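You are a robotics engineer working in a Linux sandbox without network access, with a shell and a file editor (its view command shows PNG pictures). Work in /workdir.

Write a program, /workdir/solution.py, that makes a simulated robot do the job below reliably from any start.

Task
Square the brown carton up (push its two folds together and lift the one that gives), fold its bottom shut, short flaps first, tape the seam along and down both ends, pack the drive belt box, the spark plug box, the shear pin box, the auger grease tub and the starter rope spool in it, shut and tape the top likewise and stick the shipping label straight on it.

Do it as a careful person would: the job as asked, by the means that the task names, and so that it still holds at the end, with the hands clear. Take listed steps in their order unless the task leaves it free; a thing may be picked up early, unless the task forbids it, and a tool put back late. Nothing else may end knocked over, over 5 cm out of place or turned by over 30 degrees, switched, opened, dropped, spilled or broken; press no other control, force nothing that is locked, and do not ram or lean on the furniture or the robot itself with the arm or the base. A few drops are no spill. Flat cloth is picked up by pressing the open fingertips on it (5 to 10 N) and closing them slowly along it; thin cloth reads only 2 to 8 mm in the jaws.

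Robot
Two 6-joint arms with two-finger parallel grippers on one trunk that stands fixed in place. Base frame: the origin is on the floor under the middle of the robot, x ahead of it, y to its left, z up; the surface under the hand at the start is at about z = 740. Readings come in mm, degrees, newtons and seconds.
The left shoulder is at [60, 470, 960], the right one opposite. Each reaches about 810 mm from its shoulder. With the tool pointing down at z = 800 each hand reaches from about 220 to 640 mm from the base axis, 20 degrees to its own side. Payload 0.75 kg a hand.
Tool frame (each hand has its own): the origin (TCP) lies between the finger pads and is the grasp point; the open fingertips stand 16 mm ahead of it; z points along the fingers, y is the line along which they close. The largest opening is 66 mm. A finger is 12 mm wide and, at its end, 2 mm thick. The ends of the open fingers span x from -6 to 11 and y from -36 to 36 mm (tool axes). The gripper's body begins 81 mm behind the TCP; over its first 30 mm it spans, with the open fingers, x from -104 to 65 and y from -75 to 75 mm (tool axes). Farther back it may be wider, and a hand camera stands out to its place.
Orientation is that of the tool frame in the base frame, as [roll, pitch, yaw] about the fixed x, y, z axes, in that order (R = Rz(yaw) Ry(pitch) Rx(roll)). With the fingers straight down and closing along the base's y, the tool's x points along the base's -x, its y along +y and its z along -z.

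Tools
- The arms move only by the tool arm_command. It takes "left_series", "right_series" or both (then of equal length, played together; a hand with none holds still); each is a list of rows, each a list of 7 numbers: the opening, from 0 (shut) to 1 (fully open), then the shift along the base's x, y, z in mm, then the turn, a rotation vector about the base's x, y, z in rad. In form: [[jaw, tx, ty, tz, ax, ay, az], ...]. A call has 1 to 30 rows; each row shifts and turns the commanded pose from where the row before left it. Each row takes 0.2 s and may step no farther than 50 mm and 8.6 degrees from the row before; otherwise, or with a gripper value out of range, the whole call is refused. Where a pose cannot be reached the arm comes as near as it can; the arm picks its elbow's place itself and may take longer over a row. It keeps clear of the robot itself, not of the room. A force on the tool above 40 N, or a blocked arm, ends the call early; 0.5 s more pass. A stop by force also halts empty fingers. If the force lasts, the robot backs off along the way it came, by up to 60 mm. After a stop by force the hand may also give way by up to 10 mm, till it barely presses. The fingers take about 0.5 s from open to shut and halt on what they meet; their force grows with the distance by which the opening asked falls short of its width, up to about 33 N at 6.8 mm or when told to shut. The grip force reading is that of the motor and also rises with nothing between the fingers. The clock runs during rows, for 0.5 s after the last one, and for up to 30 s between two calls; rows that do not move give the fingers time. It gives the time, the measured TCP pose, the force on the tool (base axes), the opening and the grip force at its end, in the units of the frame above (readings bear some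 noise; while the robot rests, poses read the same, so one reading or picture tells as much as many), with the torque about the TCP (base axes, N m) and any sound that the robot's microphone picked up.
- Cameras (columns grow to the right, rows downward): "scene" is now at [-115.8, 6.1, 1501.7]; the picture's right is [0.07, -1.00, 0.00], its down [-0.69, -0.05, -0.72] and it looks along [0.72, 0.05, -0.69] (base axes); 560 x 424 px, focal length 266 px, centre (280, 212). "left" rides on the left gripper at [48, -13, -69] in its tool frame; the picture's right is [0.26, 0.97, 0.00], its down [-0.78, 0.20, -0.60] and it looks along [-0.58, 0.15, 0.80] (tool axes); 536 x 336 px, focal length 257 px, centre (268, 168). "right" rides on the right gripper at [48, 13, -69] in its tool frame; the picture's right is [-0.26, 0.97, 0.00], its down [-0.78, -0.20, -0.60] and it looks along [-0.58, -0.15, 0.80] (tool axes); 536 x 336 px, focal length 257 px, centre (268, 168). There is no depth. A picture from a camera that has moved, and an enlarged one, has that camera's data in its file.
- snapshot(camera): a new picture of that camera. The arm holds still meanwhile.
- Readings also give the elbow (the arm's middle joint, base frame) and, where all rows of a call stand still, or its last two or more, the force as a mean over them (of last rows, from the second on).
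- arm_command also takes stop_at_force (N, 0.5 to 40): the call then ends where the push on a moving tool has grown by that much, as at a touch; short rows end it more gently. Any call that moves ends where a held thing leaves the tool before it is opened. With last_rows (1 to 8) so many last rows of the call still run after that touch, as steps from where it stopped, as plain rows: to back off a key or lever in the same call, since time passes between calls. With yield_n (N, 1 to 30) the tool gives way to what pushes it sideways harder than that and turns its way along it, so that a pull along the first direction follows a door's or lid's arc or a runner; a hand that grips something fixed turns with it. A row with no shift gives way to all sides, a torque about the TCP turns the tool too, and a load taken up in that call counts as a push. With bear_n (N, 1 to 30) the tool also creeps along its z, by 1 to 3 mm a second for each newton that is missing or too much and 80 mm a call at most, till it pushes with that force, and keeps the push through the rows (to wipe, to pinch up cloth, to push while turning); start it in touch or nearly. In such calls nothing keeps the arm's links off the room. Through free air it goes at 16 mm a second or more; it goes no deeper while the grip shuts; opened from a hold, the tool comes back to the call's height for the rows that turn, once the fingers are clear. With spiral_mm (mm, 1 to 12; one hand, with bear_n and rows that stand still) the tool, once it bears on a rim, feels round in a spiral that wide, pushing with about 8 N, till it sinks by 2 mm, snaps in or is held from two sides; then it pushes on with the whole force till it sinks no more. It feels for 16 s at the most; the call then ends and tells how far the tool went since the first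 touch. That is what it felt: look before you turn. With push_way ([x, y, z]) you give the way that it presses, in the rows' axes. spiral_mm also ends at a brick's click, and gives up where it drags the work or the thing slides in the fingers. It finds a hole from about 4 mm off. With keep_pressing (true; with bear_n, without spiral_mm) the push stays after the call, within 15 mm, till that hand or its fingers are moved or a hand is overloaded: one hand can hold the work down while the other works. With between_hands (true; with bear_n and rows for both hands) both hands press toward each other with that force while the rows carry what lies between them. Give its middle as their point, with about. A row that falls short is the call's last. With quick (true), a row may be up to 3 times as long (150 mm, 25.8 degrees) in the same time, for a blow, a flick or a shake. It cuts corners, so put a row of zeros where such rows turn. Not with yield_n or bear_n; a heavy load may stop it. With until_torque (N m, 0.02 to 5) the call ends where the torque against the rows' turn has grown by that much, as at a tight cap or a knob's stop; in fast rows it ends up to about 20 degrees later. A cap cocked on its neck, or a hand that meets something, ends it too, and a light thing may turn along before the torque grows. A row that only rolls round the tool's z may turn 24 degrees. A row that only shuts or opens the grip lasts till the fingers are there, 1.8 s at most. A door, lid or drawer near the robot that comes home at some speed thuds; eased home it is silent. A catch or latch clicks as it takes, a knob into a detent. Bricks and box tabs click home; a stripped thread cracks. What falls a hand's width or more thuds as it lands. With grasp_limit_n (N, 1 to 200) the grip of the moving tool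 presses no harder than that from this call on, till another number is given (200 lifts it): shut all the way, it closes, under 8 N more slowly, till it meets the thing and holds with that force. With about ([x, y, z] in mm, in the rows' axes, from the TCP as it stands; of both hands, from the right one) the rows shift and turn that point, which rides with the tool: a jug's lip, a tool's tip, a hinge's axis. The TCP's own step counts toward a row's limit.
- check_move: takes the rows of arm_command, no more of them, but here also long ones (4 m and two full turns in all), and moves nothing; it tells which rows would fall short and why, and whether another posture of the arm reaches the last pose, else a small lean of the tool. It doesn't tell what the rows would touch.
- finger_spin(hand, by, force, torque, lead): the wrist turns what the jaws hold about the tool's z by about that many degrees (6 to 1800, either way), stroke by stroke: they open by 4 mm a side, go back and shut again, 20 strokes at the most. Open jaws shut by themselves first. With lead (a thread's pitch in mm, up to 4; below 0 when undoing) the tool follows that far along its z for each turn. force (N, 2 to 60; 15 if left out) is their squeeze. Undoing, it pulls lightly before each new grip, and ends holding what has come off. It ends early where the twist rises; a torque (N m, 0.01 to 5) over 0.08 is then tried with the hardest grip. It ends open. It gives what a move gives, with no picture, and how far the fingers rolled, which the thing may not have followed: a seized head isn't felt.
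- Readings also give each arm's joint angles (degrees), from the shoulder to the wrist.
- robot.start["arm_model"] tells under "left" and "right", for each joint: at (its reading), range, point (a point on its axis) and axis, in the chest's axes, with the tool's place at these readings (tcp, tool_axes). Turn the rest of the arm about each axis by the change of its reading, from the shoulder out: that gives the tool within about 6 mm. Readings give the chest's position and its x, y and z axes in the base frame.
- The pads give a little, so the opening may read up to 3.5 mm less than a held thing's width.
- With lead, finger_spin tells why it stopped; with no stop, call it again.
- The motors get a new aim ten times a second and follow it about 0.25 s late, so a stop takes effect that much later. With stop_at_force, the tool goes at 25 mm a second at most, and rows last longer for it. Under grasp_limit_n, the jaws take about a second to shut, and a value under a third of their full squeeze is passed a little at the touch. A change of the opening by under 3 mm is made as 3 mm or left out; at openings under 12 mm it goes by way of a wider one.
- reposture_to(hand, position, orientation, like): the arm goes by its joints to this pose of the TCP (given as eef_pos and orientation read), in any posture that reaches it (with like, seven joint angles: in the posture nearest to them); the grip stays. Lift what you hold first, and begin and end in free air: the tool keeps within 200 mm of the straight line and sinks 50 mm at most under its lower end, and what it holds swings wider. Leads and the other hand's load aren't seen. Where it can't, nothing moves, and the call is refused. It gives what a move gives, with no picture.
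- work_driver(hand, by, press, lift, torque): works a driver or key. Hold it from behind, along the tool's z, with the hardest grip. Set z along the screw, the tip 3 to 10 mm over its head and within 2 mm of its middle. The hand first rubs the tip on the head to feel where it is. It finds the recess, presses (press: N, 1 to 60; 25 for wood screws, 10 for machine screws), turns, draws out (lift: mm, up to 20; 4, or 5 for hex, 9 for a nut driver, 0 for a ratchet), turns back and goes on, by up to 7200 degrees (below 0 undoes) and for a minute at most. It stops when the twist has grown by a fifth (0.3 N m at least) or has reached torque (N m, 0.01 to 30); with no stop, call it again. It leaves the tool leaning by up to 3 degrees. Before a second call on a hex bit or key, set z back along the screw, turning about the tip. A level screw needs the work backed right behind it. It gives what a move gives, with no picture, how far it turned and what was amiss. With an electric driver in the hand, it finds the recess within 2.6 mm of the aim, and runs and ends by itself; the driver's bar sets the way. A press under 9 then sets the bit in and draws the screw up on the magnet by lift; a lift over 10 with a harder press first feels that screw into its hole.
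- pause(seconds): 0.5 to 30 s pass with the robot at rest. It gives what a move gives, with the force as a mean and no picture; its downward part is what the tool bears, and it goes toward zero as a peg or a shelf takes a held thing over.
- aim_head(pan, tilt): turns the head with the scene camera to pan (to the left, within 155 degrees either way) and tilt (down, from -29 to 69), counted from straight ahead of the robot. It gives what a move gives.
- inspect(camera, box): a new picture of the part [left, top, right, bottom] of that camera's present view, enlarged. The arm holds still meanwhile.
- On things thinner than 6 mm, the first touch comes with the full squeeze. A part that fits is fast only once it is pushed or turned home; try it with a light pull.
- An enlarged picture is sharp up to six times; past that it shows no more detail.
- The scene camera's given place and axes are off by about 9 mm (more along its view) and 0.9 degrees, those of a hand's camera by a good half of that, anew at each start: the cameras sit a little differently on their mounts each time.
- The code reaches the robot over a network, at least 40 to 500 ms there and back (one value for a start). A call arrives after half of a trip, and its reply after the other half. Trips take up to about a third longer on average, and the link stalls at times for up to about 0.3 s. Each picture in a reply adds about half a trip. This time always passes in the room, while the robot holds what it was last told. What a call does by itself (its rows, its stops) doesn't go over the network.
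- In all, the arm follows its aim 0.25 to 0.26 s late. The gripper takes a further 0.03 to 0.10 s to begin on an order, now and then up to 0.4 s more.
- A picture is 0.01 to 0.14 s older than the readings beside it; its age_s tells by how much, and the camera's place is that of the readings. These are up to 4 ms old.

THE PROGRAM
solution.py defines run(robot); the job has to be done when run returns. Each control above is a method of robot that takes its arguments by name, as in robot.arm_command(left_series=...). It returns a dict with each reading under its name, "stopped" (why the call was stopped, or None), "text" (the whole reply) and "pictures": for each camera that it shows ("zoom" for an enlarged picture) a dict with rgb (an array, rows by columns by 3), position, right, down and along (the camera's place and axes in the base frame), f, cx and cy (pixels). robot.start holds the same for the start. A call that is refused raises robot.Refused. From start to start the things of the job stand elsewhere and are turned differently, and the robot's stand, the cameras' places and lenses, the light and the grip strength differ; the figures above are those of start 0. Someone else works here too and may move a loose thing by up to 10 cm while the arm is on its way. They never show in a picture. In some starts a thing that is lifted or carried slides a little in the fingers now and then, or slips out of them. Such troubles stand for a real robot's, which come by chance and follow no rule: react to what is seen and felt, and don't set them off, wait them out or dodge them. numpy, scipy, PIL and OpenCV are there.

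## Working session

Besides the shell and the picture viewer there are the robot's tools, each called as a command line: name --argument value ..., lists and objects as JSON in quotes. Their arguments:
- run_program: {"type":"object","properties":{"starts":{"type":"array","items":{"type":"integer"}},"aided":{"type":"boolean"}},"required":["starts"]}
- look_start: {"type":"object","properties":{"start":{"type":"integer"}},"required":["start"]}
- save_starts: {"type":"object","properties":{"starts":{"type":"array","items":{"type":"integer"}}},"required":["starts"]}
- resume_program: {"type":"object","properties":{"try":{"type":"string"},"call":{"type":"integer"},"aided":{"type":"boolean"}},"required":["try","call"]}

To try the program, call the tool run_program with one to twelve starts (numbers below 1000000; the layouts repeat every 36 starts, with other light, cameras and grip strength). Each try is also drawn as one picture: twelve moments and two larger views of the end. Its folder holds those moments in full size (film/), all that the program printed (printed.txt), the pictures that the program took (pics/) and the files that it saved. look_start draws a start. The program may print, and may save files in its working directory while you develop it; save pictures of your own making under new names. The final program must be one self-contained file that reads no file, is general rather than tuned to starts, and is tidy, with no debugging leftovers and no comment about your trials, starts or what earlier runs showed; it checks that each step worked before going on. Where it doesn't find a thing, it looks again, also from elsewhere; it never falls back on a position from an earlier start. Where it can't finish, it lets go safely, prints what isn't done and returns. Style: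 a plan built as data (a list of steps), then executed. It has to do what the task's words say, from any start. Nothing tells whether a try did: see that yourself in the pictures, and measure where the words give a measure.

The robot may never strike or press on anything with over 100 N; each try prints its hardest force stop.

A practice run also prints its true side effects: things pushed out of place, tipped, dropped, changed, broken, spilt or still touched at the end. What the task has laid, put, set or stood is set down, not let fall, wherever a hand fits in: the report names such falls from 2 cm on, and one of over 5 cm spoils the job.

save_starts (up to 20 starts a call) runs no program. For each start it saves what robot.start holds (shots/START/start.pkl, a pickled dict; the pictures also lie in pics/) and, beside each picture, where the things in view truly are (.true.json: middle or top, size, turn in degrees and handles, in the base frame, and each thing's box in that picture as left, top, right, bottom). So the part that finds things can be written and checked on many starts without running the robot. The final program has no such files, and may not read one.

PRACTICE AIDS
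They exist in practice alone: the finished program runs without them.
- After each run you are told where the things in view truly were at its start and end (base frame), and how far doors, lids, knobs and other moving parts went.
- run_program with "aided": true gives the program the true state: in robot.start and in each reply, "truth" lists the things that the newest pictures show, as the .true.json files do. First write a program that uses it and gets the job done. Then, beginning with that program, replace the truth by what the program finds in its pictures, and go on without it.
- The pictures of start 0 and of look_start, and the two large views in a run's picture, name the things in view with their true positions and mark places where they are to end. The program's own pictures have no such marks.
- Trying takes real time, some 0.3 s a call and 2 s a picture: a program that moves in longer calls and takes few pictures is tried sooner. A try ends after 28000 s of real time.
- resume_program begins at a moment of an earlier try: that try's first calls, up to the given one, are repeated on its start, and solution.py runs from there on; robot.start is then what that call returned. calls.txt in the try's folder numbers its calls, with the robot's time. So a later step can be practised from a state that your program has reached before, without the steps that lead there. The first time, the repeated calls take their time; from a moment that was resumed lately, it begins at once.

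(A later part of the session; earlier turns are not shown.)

```bash
cd /workdir; sed -n 1,320p s2/g_job.py
```

```text
# ---------------------------------------------------------------- the job

# Places (x, y, heading) where both arms can do their part.
FLAT_PLACE = (370, 45, 90)
FOLDING_PLACE = (348, -25, 136)
PACKING_PLACE = (350, 60, 136)
START_PLACE = (348, 95, 131)  # for the tape's start
FINISH_PLACE = (392, -62, 155)  # for the tape's finish and for the label
TURNING_PLACE = (395, 70, 92)  # of the diagonal about which the carton is turned over

END = HALF[0] + ROLLER  # the roller's middle when it bears on an end wall
TOP = ROLLER + BOARD / 2

# The roller's strokes: its middle (x, z) over the seam, how far the handle leans back, and its push (N) ahead and down.
STROKES = {
    'start': [(-END - 45, 20, 50, 0, 0), (-END - 15, -32, 57, 0, 0), (-END, -32, 57, 11, 0), (-END, 8, 57, 11, 0),
              (-END + 3, 16, 50, 1, 0), (-108, 18, 36, 1, 0), (-100, TOP, 32, 2, 9), (-60, TOP, 22, 2, 9),
              (-20, TOP, 15, 2, 9), (-30, 50, 20, 0, 0), (-70, 90, 35, 0, 0)],
    'finish': [(-50, 70, 0, 0, 0), (-50, TOP + 5, 0, 0, 0), (-45, TOP, 0, 2, 9), (20, TOP, -5, 2, 9), (60, TOP, -20, 2, 9),
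               (105, TOP, -34, 2, 9), (108, 36, -36, 0, 0), (END + 18, 30, -48, 0, 0), (END + 14, -2, -58, 0, 0),
               (END, -2, -58, -16, 0), (END, -20, -58, -20, 0), (END, -38, -58, -20, 0), (END + 20, -40, -50, 0, 0),
               (END + 25, 0, -35, 0, 0), (END + 25, 50, -25, 0, 0), (END - 10, 90, -20, 0, 0)]}
LABEL_PLACE = Pose([0, 33, 3], turn(Z, 180))


def on_flap(carton, side, key, face, sway, edgewise):
    """Shut fingertips on a flap's outer (1) or inner (-1) face; the key is (flap angle, way from its crease, lean)."""
    angle, reach, lean = key
    along, out, _ = carton.wall(side).R.T
    point = carton.flap(side, angle) @ vec(0, face * (6 if edgewise else 3), reach)
    return tip_pose(point, turn(out, sway) @ axes(leaning(-out, lean), -along if edgewise else out))


def on_corner(carton, corner, depth, gap, lean):
    """Open fingers astride one of the carton's upright edges, each on one wall."""
    out = carton.rim.R @ unit([*corner, 0])
    point = carton.rim @ vec(*(HALF * corner + [corner[1] * SHORT / 2 * cos(carton.shear), 0]), -depth)
    return tip_pose(point + out * (gap - OPENING / 2), axes(leaning(-out, lean), np.cross(Z, out)))


def both_rolls(cost, path):
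    return [(cost, path), (cost, [pose.rolled() for pose in path])]


class Job(Eyes):
    """The steps of the job, and the checks that tell whether they are done."""

    def __init__(self, robot):
        super().__init__(robot)
        self.done = set()

    # -------------------------------------------- getting there and back

    def obstacles(self, *without):
        things = [*self.goods, self.carton, self.gun, self.feeder, self.leaflet]
        return [STAND] + [block for thing in things if thing and thing not in without for block in thing.blocks()]

    def park(self, *hands):
        for hand in sorted(hands or HANDS, key=lambda h: -self.rig.pose(h).p[2]):
            self.rig.travel(hand, HOME, self.obstacles())

    def approach(self, choice, openings=None, watched=None):
        """Brings the hands to the starts of their chosen ways, makes sure that the work is still there, and gives the paths."""
        for hand, way in choice.items():
            self.rig.travel(hand, way.postures[0], self.obstacles(), openings and openings[hand])
        self.rig.settle({hand: way.path[0] for hand, way in choice.items()}, 3)
        if watched and self.has_moved(watched, next(iter(choice))):
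            raise Stuck('it has been moved')
        return {hand: way.path for hand, way in choice.items()}

    def approach_to(self, thing, variants, openings, touched=None, enough=12.0):
        """Chooses how the hands will work on a thing, and approaches it."""
        openings = openings if isinstance(openings, dict) else dict.fromkeys(HANDS, openings)
        choice = self.rig.choose(variants, self.obstacles(thing), thing.blocks() if touched is None else touched, openings, enough)
        return self.approach(choice, openings, thing)

    def move_through(self, paths, part, **how):
        self.rig.move({hand: path[part] for hand, path in paths.items()}, **how)

    def stand_back_and_look(self, expected):
        self.carton = expected
        self.park()
        self.find_carton()

    def recover(self):
        """Draws the hands back from a step that went wrong, and looks at everything anew."""
        for hand, arm in self.rig.arms.items():
            arm.aim = None
            if np.abs(self.rig.joints(hand) - HOME).max() > 5:
                if self.rig.width(hand) < 1.5 or self.rig.reply[hand + '_finger_force'] < 3:
                    arm.held, arm.load = np.zeros((0, 4)), 0.0
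                pose = self.rig.pose(hand)
                self.rig.move({hand: [pose.backed(15).shifted(10 * Z), pose.backed(50).shifted(30 * Z)]})
        self.park()
        self.find_carton()

    def survey(self):
        for hand in HANDS:
            self.rig.travel(hand, HOME, [STAND, *UNSEEN])
        self.cameras.calibrate()
        self.find_everything()

    def knows_the_bench(self):
        return all([self.carton, self.gun, self.feeder, *(good.pose for good in self.goods)])

    # -------------------------------------------- the goods

    def pick_ways(self, hand, good, grip):
        """Ways to take a good with a grip; a box that is met a little askew comes into line as the jaws shut."""
        if good.is_round:
            stances = [(0, yaw, 0) for yaw in range(0, 360, 20)]
        else:
            stances = [(0.4 * abs(skew) + 0.5 * abs(sway), yaw + skew, sway)
                       for yaw in (0, 180) for skew in (0, -12, 12, -24, 24) for sway in (0, -14, 14)]
        options = []
        for cost, yaw, sway in stances:
            down = level(*good.pose.p, good.pose.yaw + yaw) @ Pose(abs(sway) * 0.35 * Z, turn(X, sway)) @ grip
            options.append((cost, [down.backed(30).shifted(45 * Z), down.backed(35), down, down.shifted(55 * Z)]))
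        return self.rig.ways(hand, options, self.obstacles(good), good.blocks(), self.opening_for(good), 10)

    @staticmethod
    def opening_for(good):
        return min(OPENING, good.size[1] + 30)

    @staticmethod
    def grip_on(good, lean):
        return tip_pose(vec(5 * sin(lean), 0, 9 + 6 * abs(sin(lean)) - good.size[2] / 2), axes(leaning(X, lean), Y))

    def plan_transfer(self, hand, good, targets, leans, touched=()):
        """The best grip, way to pick and way to put, for taking a good to one of some (cost, pose) targets."""
        best = np.inf, None
        for lean in leans:
            grip = self.grip_on(good, lean)
            picks = self.pick_ways(hand, good, grip)
            if not picks or picks[0].score + 0.1 * abs(lean) - 10 > best[0]:
                continue
            rise = 120 + self.carton.rim.p[2] - UPRIGHT + 65 if touched else 60
            options = [(cost, [(target @ grip).shifted(rise * Z), target @ grip]) for cost, target in targets]
            blocks = self.obstacles(good, self.carton) if touched else self.obstacles(good)
            puts = self.rig.ways(hand, options, blocks, touched, good.size[1] + 10, 10)
            if puts and picks[0].score + puts[0].score + 0.1 * abs(lean) < best[0]:
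                best = picks[0].score + puts[0].score + 0.1 * abs(lean), (grip, picks[0], puts[0])
        return best[1]

    def transfer(self, hand, good, grip, pick, put):
        rig, arm = self.rig, self.rig.arms[hand]
        _, near, down, lifted = self.approach({hand: pick}, {hand: self.opening_for(good)}, good)[hand]
        rig.move({hand: near})
        rig.settle({hand: near})
        rig.move({hand: down}, step=12)
        rig.grip({hand: 0})
        if not good.size[1] - 7 < rig.width(hand) < good.size[1] + 4:
            rig.grip({hand: self.opening_for(good)})
            raise Stuck(f'the jaws have missed the {good.name}')
        good.pose, arm.held = None, np.c_[grip.inv() @ good.outline(), np.full(len(good.outline()), 2)]
        rig.move({hand: lifted}, step=15)
        above, down = self.approach({hand: put})[hand]
        if rig.width(hand) < good.size[1] - 7:
            raise Stuck(f'the {good.name} has slipped out')
        rig.settle({hand: above}, 1.5)
        rig.move({hand: down.shifted(15 * Z)}, step=15)
        rig.move({hand: down}, step=6, rest=1)
        rig.grip({hand: min(OPENING, good.size[1] + 10)})
        good.pose, arm.held = down @ grip.inv(), np.zeros((0, 4))
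        rig.move({hand: above}, step=15)
        self.park(hand)

    def is_at_hand(self, good):
        """Whether a good lies clear of the work on the carton, where the left hand can take it for packing."""
        return ((good.pose @ good.outline())[:, 1].min() > 315
                and all(self.pick_ways('left', good, self.grip_on(good, lean)) for lean in (-30, 30)))

    def goods_are_at_hand(self):
        return all(good.pose and self.is_at_hand(good) for good in self.goods)

    def spots_for(self, good, hand, spots, z):
        """Poses for a good on free spots, lying along the arm's reach, with costs that favour room around it."""
        others, targets = self.obstacles(good, self.carton), []
        for x, y, cost in spots:
            pose = level(x, y, z + good.size[2] / 2 + 1, azimuth(vec(x, y, 0) - SHOULDER[hand]))
            room = min(block.distance(pose @ good.outline()).min() for block in others)
            if room > 20:
                targets += [(cost + 0.4 * max(0, 50 - room), stance) for stance in (pose, pose.rolled())]
        return sorted(targets, key=lambda target: target[0])[:16]

    def put_a_good_aside(self):
        """Moves one good to the left of the bench; one that is too far off goes first onto the flat carton."""
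        self.find_goods(self.goods)
        waiting = [good for good in self.goods if not self.is_at_hand(good)]
        aside = [(x, y, 0.03 * (540 - y)) for x, y in grid(range(270, 540, 20), range(380, 545, 20))
                 if 260 < length(vec(x, y) - SHOULDER['left'][:2]) < 470]
        halfway = [(x, y, 0.03 * abs(y - 40)) for x, y in grid(range(280, 440, 25), range(-50, 100, 25))
                   if self.carton.blocks()[0].distance(vec(x, y, TABLE + 5) + 50 * grid((-1, 1), (-1, 1), [0])).max() < 0]
        moves = [('left', good, aside, TABLE) for good in sorted(waiting, key=lambda good: -good.pose.p[1])]
        moves += [('right', good, halfway, FLAT_TOP) for good in waiting if good.pose.p[1] < 150]
        moves += [('left', good, aside, TABLE) for good in self.goods if good not in waiting]
        for hand, good, spots, z in moves:
            plan = self.plan_transfer(hand, good, self.spots_for(good, hand, spots, z), (0, -20, 20, -35, 35, -50, 50, -62, 62))
            if plan:
                self.transfer(hand, good, *plan)
                return self.find_goods([good])
        raise Stuck('no good can be reached')

    def is_packed(self, index):
        pose = self.goods[index].pose
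        return pose is not None and bool(np.all(np.abs((self.carton.rim.inv() @ pose.p)[:2]) < HALF)) and pose.p[2] < UPRIGHT - 35

    def pack(self, index):
        good, rim = self.goods[index], self.carton.rim
        self.find_goods([good])
        if self.is_packed(index):
            return
        x, y = good.slot
        sway = 16 * np.sign(y)
        low = Pose(0 * Z, turn(X, sway)) @ good.outline()
        slot = rim @ Pose([x, y, FLOOR + 2 - low[:, 2].min() - rim.p[2]], turn(X, sway))
        plan = self.plan_transfer('left', good, [(0, slot), (0, slot.rolled())], (0, -15, 15, -27, 27, -35, 35), self.carton.blocks())
        if plan is None:
            raise Stuck(f'there is no way to pack the {good.name}')
        self.transfer('left', good, *plan)
        self.find_carton()
        self.find_goods([good])

    # -------------------------------------------- setting the carton up

    def is_at(self, place, within=12):
        x, y, yaw = place
        return length(self.carton.middle[:2] - [x, y]) < within and abs(wrap(self.carton.rim.yaw - yaw)) < within / 3

    def lies_to_hand(self):
        return self.is_at(FLAT_PLACE, 20)

    def drag_flat_carton(self):
        """Both hands press on the flat carton and draw it to its place, or as far toward it as they can."""
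        start, goal = level(*self.carton.middle[:2], FLAT_TOP, self.carton.rim.yaw), level(*FLAT_PLACE[:2], FLAT_TOP, FLAT_PLACE[2])
        others, outline = self.obstacles(self.carton)[1:], grid(np.linspace(-187, 187, 9), np.linspace(-127, 127, 7), [-5])
        variants = []
        for share, lead in itertools.product((1, 0.6, 0.3), (1, 2.5, 0.4)):
            steps = [Pose(start.toward(goal, t ** (1 / lead) * share).p, start.toward(goal, t ** lead * share).R)
                     for t in np.linspace(0, 1, 6)]
            room = [min(block.distance(step @ outline).min() for block in others) for step in steps]
            if min(room) < min(8, room[0] - 2):
                continue
            variant = {hand: [] for hand in HANDS}
            for (hand, side), lean, closing in itertools.product(zip(HANDS, (1, -1)), (15, 30), (X, Y)):
                spot = steps[3].R.T @ vec(-25, 85 * side, 0)
                path = [tip_pose(step @ spot, axes(leaning(-side * Y, lean), closing)) for step in steps]
                variant[hand] += both_rolls(30 * (1 - share) + 0.1 * lean, [path[0].shifted(40 * Z), *path, path[-1].shifted(40 * Z)])
            variants.append(variant)
        paths = self.approach_to(self.carton, variants, 0)
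        down = dict.fromkeys(HANDS, -12 * Z)
        self.move_through(paths, 1, step=10)
        self.rig.press(down)
        self.move_through(paths, slice(2, -1), step=8, push=down)
        self.move_through(paths, -1, step=10)
        end = paths['left'][-2].p + paths['right'][-2].p - paths['left'][1].p - paths['right'][1].p
        turned = azimuth(paths['left'][-2].p - paths['right'][-2].p) - azimuth(paths['left'][1].p - paths['right'][1].p)
        middle = (paths['left'][1].p + paths['right'][1].p) / 2
        self.stand_back_and_look(self.carton.at(self.carton.rim.turned(Z, turned, middle).shifted(end / 2)))

    def is_squared(self):
        return 62 < self.carton.shear < 110

    def square_up(self):
        """The left hand backs one fold; the right pushes the other toward it and lifts it, past square, as card springs back."""
        rig, u, shear = self.rig, self.carton.rim.R[:, 0], self.carton.shear
        backed_fold = vec(*self.carton.middle[:2], TABLE) + (LONG + SHORT * cos(shear)) / 2 * u

        def backing(point, lean):
            return tip_pose(point, axes(leaning(-u, lean), u))

        def hooking(point, lean):
            R = axes(leaning(u, lean), u)
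            return tip_pose(point + OPENING / 2 * R[:, 1], R)

        beside = {'left': backing(backed_fold + 16 * u, 25), 'right': hooking(backed_fold - (LONG + SHORT * cos(shear) + 16) * u, 20)}
        above = (40 + SHORT * sin(shear)) * Z
        self.approach_to(self.carton, [{h: [(0, [p.shifted(above), p])] for h, p in beside.items()}], {'left': 0, 'right': OPENING})
        rig.move(beside, step=12)
        rig.press(dict.fromkeys(HANDS, -4 * Z), 2)
        rig.move({'right': rig.pose('right').shifted((7.5 + SHORT * (sin(shear) - sin(2))) * Z)}, rest=2)
        rig.move({'left': rig.pose('left').shifted(-14 * u), 'right': rig.pose('right').shifted(16 * u)},
                 step=6, push={'left': -3 * Z - 8 * u, 'right': 8 * u})
        back, hook = rig.tip('left'), rig.pose('right') @ vec(0, -OPENING / 2, TIP)

        def slide(angle):
            return -0.7 * SHORT * (cos(shear) - cos(min(angle, 86))) * u

        def lifted(angle):
            point = hook + SHORT * (u * (cos(shear) - cos(angle)) + Z * (sin(angle) - sin(shear))) + slide(angle)
            return hooking(point, np.interp(angle, [20, 90], [20, 25]))

        for angle, force in ((6, 12), (12, 12), (22, 10), (35, 7), (50, 5), (68, 5), (86, 5)):
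            if angle > shear:
                diagonal = unit(u * (LONG + SHORT * cos(angle)) - Z * SHORT * sin(angle))
                rig.move({'left': backing(back + slide(angle) + 2 * (angle > 20) * Z, np.interp(angle, [30, 75], [25, 36])),
                          'right': lifted(angle)}, step=8, push={'left': -force * (diagonal @ u) * u, 'right': force * diagonal})
        rig.press({'right': 4 * u - 14 * Z}, 2)
        rig.move({'left': [rig.pose('left').shifted(70 * u + 30 * Z), rig.pose('left').shifted(130 * u + 170 * Z)]})
        for angle in (95, 105, 120, 135):
            rig.move({'right': lifted(angle)}, step=8, push={'right': 4 * u * (angle < 110) - 14 * Z})
        rig.move({'right': [lifted(angle) for angle in (120, 105, 90, 75)]}, step=12, push={'right': NO_FORCE})
        rig.move({'right': rig.pose('right').shifted(-20 * u + 50 * Z)})
        self.stand_back_and_look(Carton.lying(backed_fold + slide(86) - (LONG + SHORT * cos(82)) / 2 * u, azimuth(u), 82))

    def stands(self):
        return self.carton.stands

    def stand_up(self):
        """The right hand takes the upper bottom flap and tips the carton onto its open top flaps."""
        rig, carton = self.rig, self.carton
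        start = Pose(carton.middle, carton.rim.R)
        u, _, out = start.R.T
        crease = carton.flap(3, carton.flaps[3])
        options = []
        for slant, half_turn in itertools.product((35, 25, 45), (180, 0)):
            grip = tip_pose(crease @ (56 * Z), axes(-out * cos(slant) + u * sin(slant), Z))
            bent = grip.turned(u, 10, crease.p).turned(u, 10)
```

```bash
cd /workdir; sed -n 321,640p s2/g_job.py
```

```text
            goal = level(*FOLDING_PLACE[:2], ON_FLAPS - WALL / 2, FOLDING_PLACE[2] + half_turn)
            swing = wrap(goal.yaw - start.yaw)
            stations = [Pose([*(start.p + share * (goal.p - start.p))[:2], TABLE + z], turn(Z, part * swing) @ turn(u, tilt) @ start.R)
                        for tilt, part, z, share in ((20, 0, 125, 0), (45, 0.1, 170, 0), (70, 0.45, 185, 0.4), (90, 1, 170, 1))]
            carried = [station @ start.inv() @ grip for station in (*stations, goal)]
            options += both_rolls(0.2 * abs(slant - 35), [bent.backed(45).shifted(40 * Z), bent.backed(45), bent, *carried, carried[-1].backed(50)])
        path = self.approach_to(self.carton, [{'right': options}], 56, touched=[])['right']
        rig.move({'right': path[1]})
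        rig.settle({'right': path[1]})
        rig.move({'right': path[2]}, step=15)
        rig.grip({'right': 0})
        if not 0.8 < rig.width('right') < 8:
            rig.grip({'right': 56})
            raise Stuck('the jaws have missed the flap')
        rig.move({'right': path[3:-2]}, step=20)
        rig.move({'right': path[-2]}, step=10, push={'right': -3 * Z})
        rig.grip({'right': 40})
        rig.move({'right': path[-1]})
        self.stand_back_and_look(carton.at(level(*FOLDING_PLACE[:2], ON_FLAPS, FOLDING_PLACE[2])))

    def slide_to(self, place, _within):
        goal = level(*place[:2], self.carton.rim.p[2], place[2])
        if np.abs(self.carton.flaps[list(SHORT_SIDES)]).max() < 20:
            self.lead_by_flap(goal)
        else:
            self.push_by_corners(goal)

    def lead_by_flap(self, goal):
        """One hand pinches a standing short flap and leads the carton over the bench."""
        rig, carton = self.rig, self.carton
        variants = []
        for hand, side, share in itertools.product(HANDS, SHORT_SIDES, (1, 0.5)):
            flaps = [carton.at(carton.rim.toward(goal, t)).flap(side, carton.flaps[side]) for t in np.linspace(0, share, 7)]
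            options = []
            for lean in (0, -20, 20):
                path = [flap @ tip_pose(45 * Z, axes(leaning(X, lean), Y)) for flap in flaps]
                options += both_rolls(30 * (1 - share) + 0.2 * abs(lean), [path[0].shifted(60 * Z), *path, path[-1].shifted(60 * Z)])
            variants.append({hand: options})
        (hand, path), = self.approach_to(carton, variants, 50).items()
        rig.move({hand: path[1]}, step=15)
        rig.grip({hand: 0})
        rig.move({hand: path[2:-1]}, step=15)
        rig.settle({hand: path[-2]})
        rig.grip({hand: 30})
        rig.move({hand: path[-1]})
        self.stand_back_and_look(carton.at(path[-2] @ path[1].inv() @ carton.rim))

    def push_by_corners(self, goal):
        """Both hands take two opposite corners between their fingers; with the gun in the right, the left pushes one alone."""
        carton, alone = self.carton, self.holds_gun()
        depth = 65 if carton.rim.p[2] > UPRIGHT + 30 else 45
        shift, spin = goal.p - carton.rim.p, np.radians(wrap(goal.yaw - carton.rim.yaw))
        variants = []
        for share, corner in itertools.product((1, 0.6), grid((-1, 1), (-1, 1))):
            steps = [carton.at(carton.rim.toward(goal, t)) for t in np.linspace(0, share, 5)]
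            lever = steps[2].rim.R @ vec(*(HALF * corner), 0)
            wobble = alone * abs(np.cross(lever, shift)[2] - 105 ** 2 * spin) / (length(shift) + 1)
            if lever @ (shift if alone else -Y) > 0 or wobble > 70:
                continue
            variants.append({hand: [option for lean in (45, 33, 22, 58) for option in both_rolls(
                25 * (1 - share) + 0.1 * abs(lean - 45) + 0.3 * wobble,
                [on_corner(carton, own, depth - 50, 55, lean), on_corner(carton, own, depth, 25, lean),
                 *(on_corner(step, own, depth, 0, lean) for step in steps),
                 on_corner(steps[-1], own, depth, 25, lean), on_corner(steps[-1], own, depth - 50, 55, lean)])]
                for hand, own in zip(HANDS, [corner] if alone else [corner, -corner])})
        paths = self.approach_to(carton, variants, OPENING, touched=[])
        self.move_through(paths, 1, step=20)
        self.rig.settle({hand: path[1] for hand, path in paths.items()})
        self.move_through(paths, slice(2, -2), step=10)
        self.move_through(paths, slice(-2, None), step=20)
        self.stand_back_and_look(carton.at(paths['left'][-3] @ paths['left'][2].inv() @ carton.rim))

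    def is_upright(self):
        return self.carton.stands and self.carton.rim.p[2] < UPRIGHT + 15

    def turn_over(self):
        """Both hands clamp two opposite corners and roll the carton about the diagonal between them."""
        rig, carton, depth = self.rig, self.carton, 82
        start = carton.rim @ level(0, 0, -depth, -azimuth(HALF))
        end = level(*TURNING_PLACE[:2], UPRIGHT - WALL + depth + 1, TURNING_PLACE[2])
        top = Pose([*end.p[:2], TABLE + 200], end.R)
        keys = [(start.shifted(70 * Z), 0, 40, 60), (start, 0, 40, 25), (start, 0, 40, 0), (start.shifted(40 * Z), 0, 40, 0), (top, 0, 30, 0)]
        keys += [(top, roll, 0, 0) for roll in range(0, 181, 30)]
        keys += [(end.shifted(40 * Z), 180, -28, 0), (end, 180, -28, 0), (end.shifted(15 * Z), 180, -28, 40), (end.shifted(120 * Z), 180, -28, 70)]
        signs = {'left': 1, 'right': -1}

        def clamp(hand, way, frame, roll, tilt, gap):
            out, tilt = signs[hand] * X, min(tilt, 22) if hand == 'left' else tilt
            grip = tip_pose(signs[hand] * vec(length(HALF) - 31 + gap, 11.7, 0), axes(leaning(-out, 90 - tilt), np.cross(out, Z)))
            return frame @ Pose(0 * Z, turn(X, way * roll)) @ grip

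        variants = [{hand: [(0, [clamp(hand, way, *key) for key in keys])] for hand in HANDS} for way in (1, -1)]
        paths = self.approach_to(self.carton, variants, OPENING, touched=[])
        self.move_through(paths, 1, step=20)
        rig.settle({hand: path[1] for hand, path in paths.items()})
        self.move_through(paths, 2, step=8)

        def carry(i, deeper, **how):
            inward = {hand: -signs[hand] * keys[i][0].R[:, 0] for hand in HANDS}
            rig.move({h: paths[h][i].shifted(deeper * inward[h]) for h in HANDS}, push={h: 12 * inward[h] for h in HANDS}, **how)
            return np.mean([(rig.pose(h).p - paths[h][i].p) @ inward[h] for h in HANDS])

        deeper = 0
        for _ in range(3):
            before, deeper = deeper, carry(2, deeper, rest=3)
            if deeper - before < 1.5:
                break
        if deeper > 16:
            raise Stuck('the hands find no hold on the corners')
        for i in range(3, len(keys) - 2):
            carry(i, deeper, step=14)
        self.move_through(paths, -2, step=8)
        self.move_through(paths, -1)
        turned = carton.at(end @ Pose(0 * Z, turn(X, 180)) @ start.inv() @ carton.rim).from_other_end()
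        self.done -= {'start', 'finish'}
        self.stand_back_and_look(turned.at(level(*turned.rim.p[:2], UPRIGHT, turned.rim.yaw)).facing_left())

    # -------------------------------------------- the flaps

    def bend_flaps(self, sides, keys, face, edgewise, rest):
        """Each hand leads one of two opposite flaps through some keys; the flaps spring back to a rest angle."""
        carton = self.carton
        first = face * min(face * carton.flaps[list(sides)])
        keys = [(first - face * 18, 108, keys[0][2]), (first - face * 18, 60, keys[0][2]),
                *itertools.dropwhile(lambda key: face * key[0] < face * first, keys)]
        variant = {hand: [option for sway in (0, -5, 5, -10, 10, -20, 20) for option in both_rolls(
            0.2 * abs(sway), [on_flap(carton, side, key, face, sway, edgewise) for key in keys])[:2 - edgewise]]
            for hand, side in zip(HANDS, sides)}
        paths = self.approach_to(self.carton, [variant], 0, carton.panels(without=sides))
        self.move_through(paths, slice(1, None), step=12)
        carton.flaps[list(sides)] = rest
        self.stand_back_and_look(carton)

    def long_flaps_are_spread(self):
        return self.carton.flaps[list(LONG_SIDES)].max() < -9

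    def spread_long_flaps(self):
        """Makes room between them for the gripper."""
        keys = [(-10, 55, 25), (-25, 52, 25), (-45, 50, 25), (-20, 60, 25), (-10, 110, 25)]
        self.bend_flaps((3, 1), keys, -1, True, -17)

    def short_flaps_are_folded(self):
        return self.carton.flaps[list(SHORT_SIDES)].min() > 66

    def fold_short_flaps(self):
        """Bends them well past level, so that they stay down."""
        keys = [(0, 60, 15), (35, 58, 15), (70, 55, 15), (100, 55, 15), (120, 55, 8), (135, 55, 3), (148, 55, 0),
                (130, 50, 5), (90, 45, 15), (20, 100, 15)]
        self.bend_flaps(SHORT_SIDES, keys, 1, True, 78)

    def long_flaps_are_folded(self):
        return self.carton.flaps[list(LONG_SIDES)].min() > 41

    def fold_long_flaps(self):
        keys = [(0, 55, 45), (15, 55, 45), (30, 55, 45), (45, 52, 45), (60, 50, 45), (75, 48, 42), (94, 48, 42), (40, 60, 45), (10, 110, 45)]
        self.bend_flaps((3, 1), keys, 1, False, 47)

    # -------------------------------------------- the tape

    def holds_gun(self):
        return self.gun.grip is not None

    def has_left_gun(self):
        return self.gun.grip is None

    @staticmethod
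    def drooping(grip, angles):
        """The tool's way while the gun's head rests on the bench and its handle swings in the jaws."""
        return [grip.shifted(190 * (grip.R[:, 0] * (1 - cos(angle)) + Z * sin(angle))) for angle in angles]

    def take_gun(self):
        rig, arm = self.rig, self.rig.arms['right']
        self.find_gun()
        options = []
        for skew in (0, -4, 4, -8, 8, -12, 12, -16, 16):
            grip = (self.gun.pose @ tip_pose(vec(-196.5, 33.5, -16), axes(-Z, -Y))).turned(Z, skew)
            options.append((0.5 * abs(skew), [grip.shifted(80 * Z), grip, *self.drooping(grip, (10, 20, 30, 40, 50))]))
        path = self.approach_to(self.gun, [{'right': options}], 50, enough=6)['right']
        rig.move({'right': path[1]}, step=15)
        rig.settle({'right': path[1]}, 1.5)
        rig.grip({'right': 0})
        if not 14 < rig.width('right') < 28:
            rig.grip({'right': 50})
            raise Stuck('the jaws have missed the handle')
        self.gun.taken_from, self.gun.grip = path[1], GUN_GRIP
        arm.load, arm.held = 4.5, placed(GUN_GRIP.inv(), GUN_BALLS)
        rig.move({'right': [*path[2:], path[-1].shifted(90 * Z)]}, step=20)
        self.park('right')
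        self.find_gun_in_hand()

    def put_gun_back(self):
        rig, arm, grip = self.rig, self.rig.arms['right'], self.gun.taken_from
        arc = self.drooping(grip, (55, 40, 30, 20, 10, 0))
        rig.travel('right', inverse('right', arc[0].shifted(80 * Z), 1), self.obstacles())
        rig.move({'right': arc[:4]}, step=15)
        arm.load = 2.0
        rig.move({'right': arc[4:]}, step=10)
        self.gun.grip, arm.load, arm.held = None, 0.0, np.zeros((0, 4))
        rig.grip({'right': 50})
        rig.move({'right': grip.shifted(110 * Z)})
        self.park('right')
        self.find_gun()

    def rolling(self, x, z, lean):
        """The tool's pose for the roller's middle at (x, z) over the seam; the handle leans back by so much."""
        gun = Pose([x, 0, z], np.column_stack([-Z, -X, Y]) @ turn(Z, -lean))
        return self.carton.rim @ gun @ self.gun.grip

    def is_taped(self, part):
        return part in self.done

    def tape(self, part):
        """The left hand holds the carton down while the right rolls on the tape's start or its finish."""
        rig, carton, stroke = self.rig, self.carton, STROKES[part]
        rim, along = carton.rim, carton.rim.R[:, 0]
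        if part == 'start':
            holds = [(0.2 * abs(lean - 30), [rim @ tip_pose(vec(45, 0, z), axes(leaning(-X, lean), Y)) for z in (85, 3)])
                     for lean in (30, 20, 40)]
        else:
            holds = [(0.1 * abs(lean - 50), [(rim @ tip_pose(vec(-30, -55, z), axes(leaning(heading(way), lean), heading(way + 90)))).backed(back)
                                             for z, back in ((45, 50), (20, 0), (4, 0))])
                     for lean in (50, 38, 62) for way in (145, 125, 105, 90)]
        rolls = [(0.5 * abs(more), [self.rolling(x, z, lean + more) for x, z, lean, *_ in stroke]) for more in (0, -4, 4, -8, 8)]
        openings = {'left': OPENING if part == 'start' else 0, 'right': 0}
        choice = rig.choose([{'left': [option for hold in holds for option in both_rolls(*hold)], 'right': rolls}],
                            self.obstacles(carton), carton.panels(without=range(4)), openings, 10)
        hold = self.approach({'left': choice['left']}, openings, carton)['left']
        rig.move({'left': hold[1:]}, step=10)
        rig.press({'left': -20 * Z})
        carton.flaps[:] = 90
        poses = self.approach({'right': choice['right']})['right']
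        for pose, (*_, ahead, down) in zip(poses[1:], stroke[1:]):
            if ahead or down:
                rig.move({'right': pose}, step=5, push={'right': ahead * along - down * Z}, rest=1)
            else:
                rig.move({'right': pose}, step=12)
        self.park('right')
        rig.move({'left': hold[-2::-1]}, step=15)
        self.stand_back_and_look(carton)
        self.find_tape(part)

    # -------------------------------------------- the label

    def holds_label(self):
        return 'label taken' in self.done

    def take_label(self):
        """Pinches the end that stands out from the feeder, and peels the label off."""
        rig = self.rig
        self.find_feeder()
        options = [option for tilt in (20, 27, 14) for option in both_rolls(0.3 * abs(tilt - 20), [
            self.feeder.pose @ tip_pose(vec(x, 0, z), axes(leaning(X, 90 - tilt), Z))
            for x, z in ((-85, 50), (-80, 3), (-42, 0), (-45, 15), (-60, 110))])]
        path = self.approach_to(self.feeder, [{'right': options}], 24)['right']
        rig.move({'right': path[1]}, step=15)
        rig.settle({'right': path[1]})
        rig.move({'right': path[2]}, step=8)
        rig.grip({'right': 0})
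        rig.move({'right': path[3]}, step=5)
        rig.move({'right': path[4]}, step=10)
        self.label_grip = self.feeder.pose.inv() @ path[2]
        rig.arms['right'].held = placed(self.label_grip.inv(), grid([40], (-35, 0, 35), (-55, 0), [8]))
        if self.label_is_in_hand():
            self.done.add('label taken')

    def label_is_on(self):
        return self.label is not None

    def lay_label(self):
        """Sets the label's hanging end on the top, and lets the rest down after it."""
        rig, arm, place = self.rig, self.rig.arms['right'], self.carton.rim @ LABEL_PLACE

        def hinged(angle, back=0, up=0):
            return place @ self.label_grip.shifted(vec(99 * (1 - cos(angle)) - back, 0, 99 * sin(angle) + up))

        path = [hinged(36, up=40), *map(hinged, (36, 25, 14, 4)), hinged(4, up=5), hinged(4, 30, 5), hinged(4, 60, 50)]
        self.approach_to(self.carton, [{'right': [(0, path)]}], 0)
        rig.move({'right': path[1:5]}, step=6)
        arm.held = np.zeros((0, 4))
        rig.move({'right': path[5]}, jaws={'right': 12}, rest=4)
        rig.move({'right': path[6]}, step=5)
        rig.move({'right': path[7]}, step=10)
        self.stand_back_and_look(self.carton)
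        self.find_label()

    def label_is_pressed(self):
        return 'label pressed' in self.done

    def press_label(self):
        """Dabs the label down all over, from its middle outward."""
        label, dabs = self.carton.rim @ self.label, (0, 22, 44, -22, -44)
        variants = [{hand: [option for lean in (0, -15, 15, -30, 30) for option in both_rolls(0.2 * abs(lean), [
            label @ tip_pose(vec(x, 0, z), axes(leaning(X, lean), Y)) for x, z in ((0, 50), *((x, 0) for x in dabs), (dabs[-1], 50))])]}
            for hand in HANDS]
        (hand, path), = self.approach_to(self.carton, variants, 44).items()
        for pose in path[1:-1]:
            self.rig.move({hand: pose.shifted(8 * Z)}, step=15)
            self.rig.move({hand: pose}, step=4, push={hand: -9 * Z}, rest=3)
            self.rig.move({hand: pose.shifted(8 * Z)}, step=4)
        self.rig.move({hand: path[-1]})
        self.done.add('label pressed')
        self.stand_back_and_look(self.carton)
        self.find_label()
```

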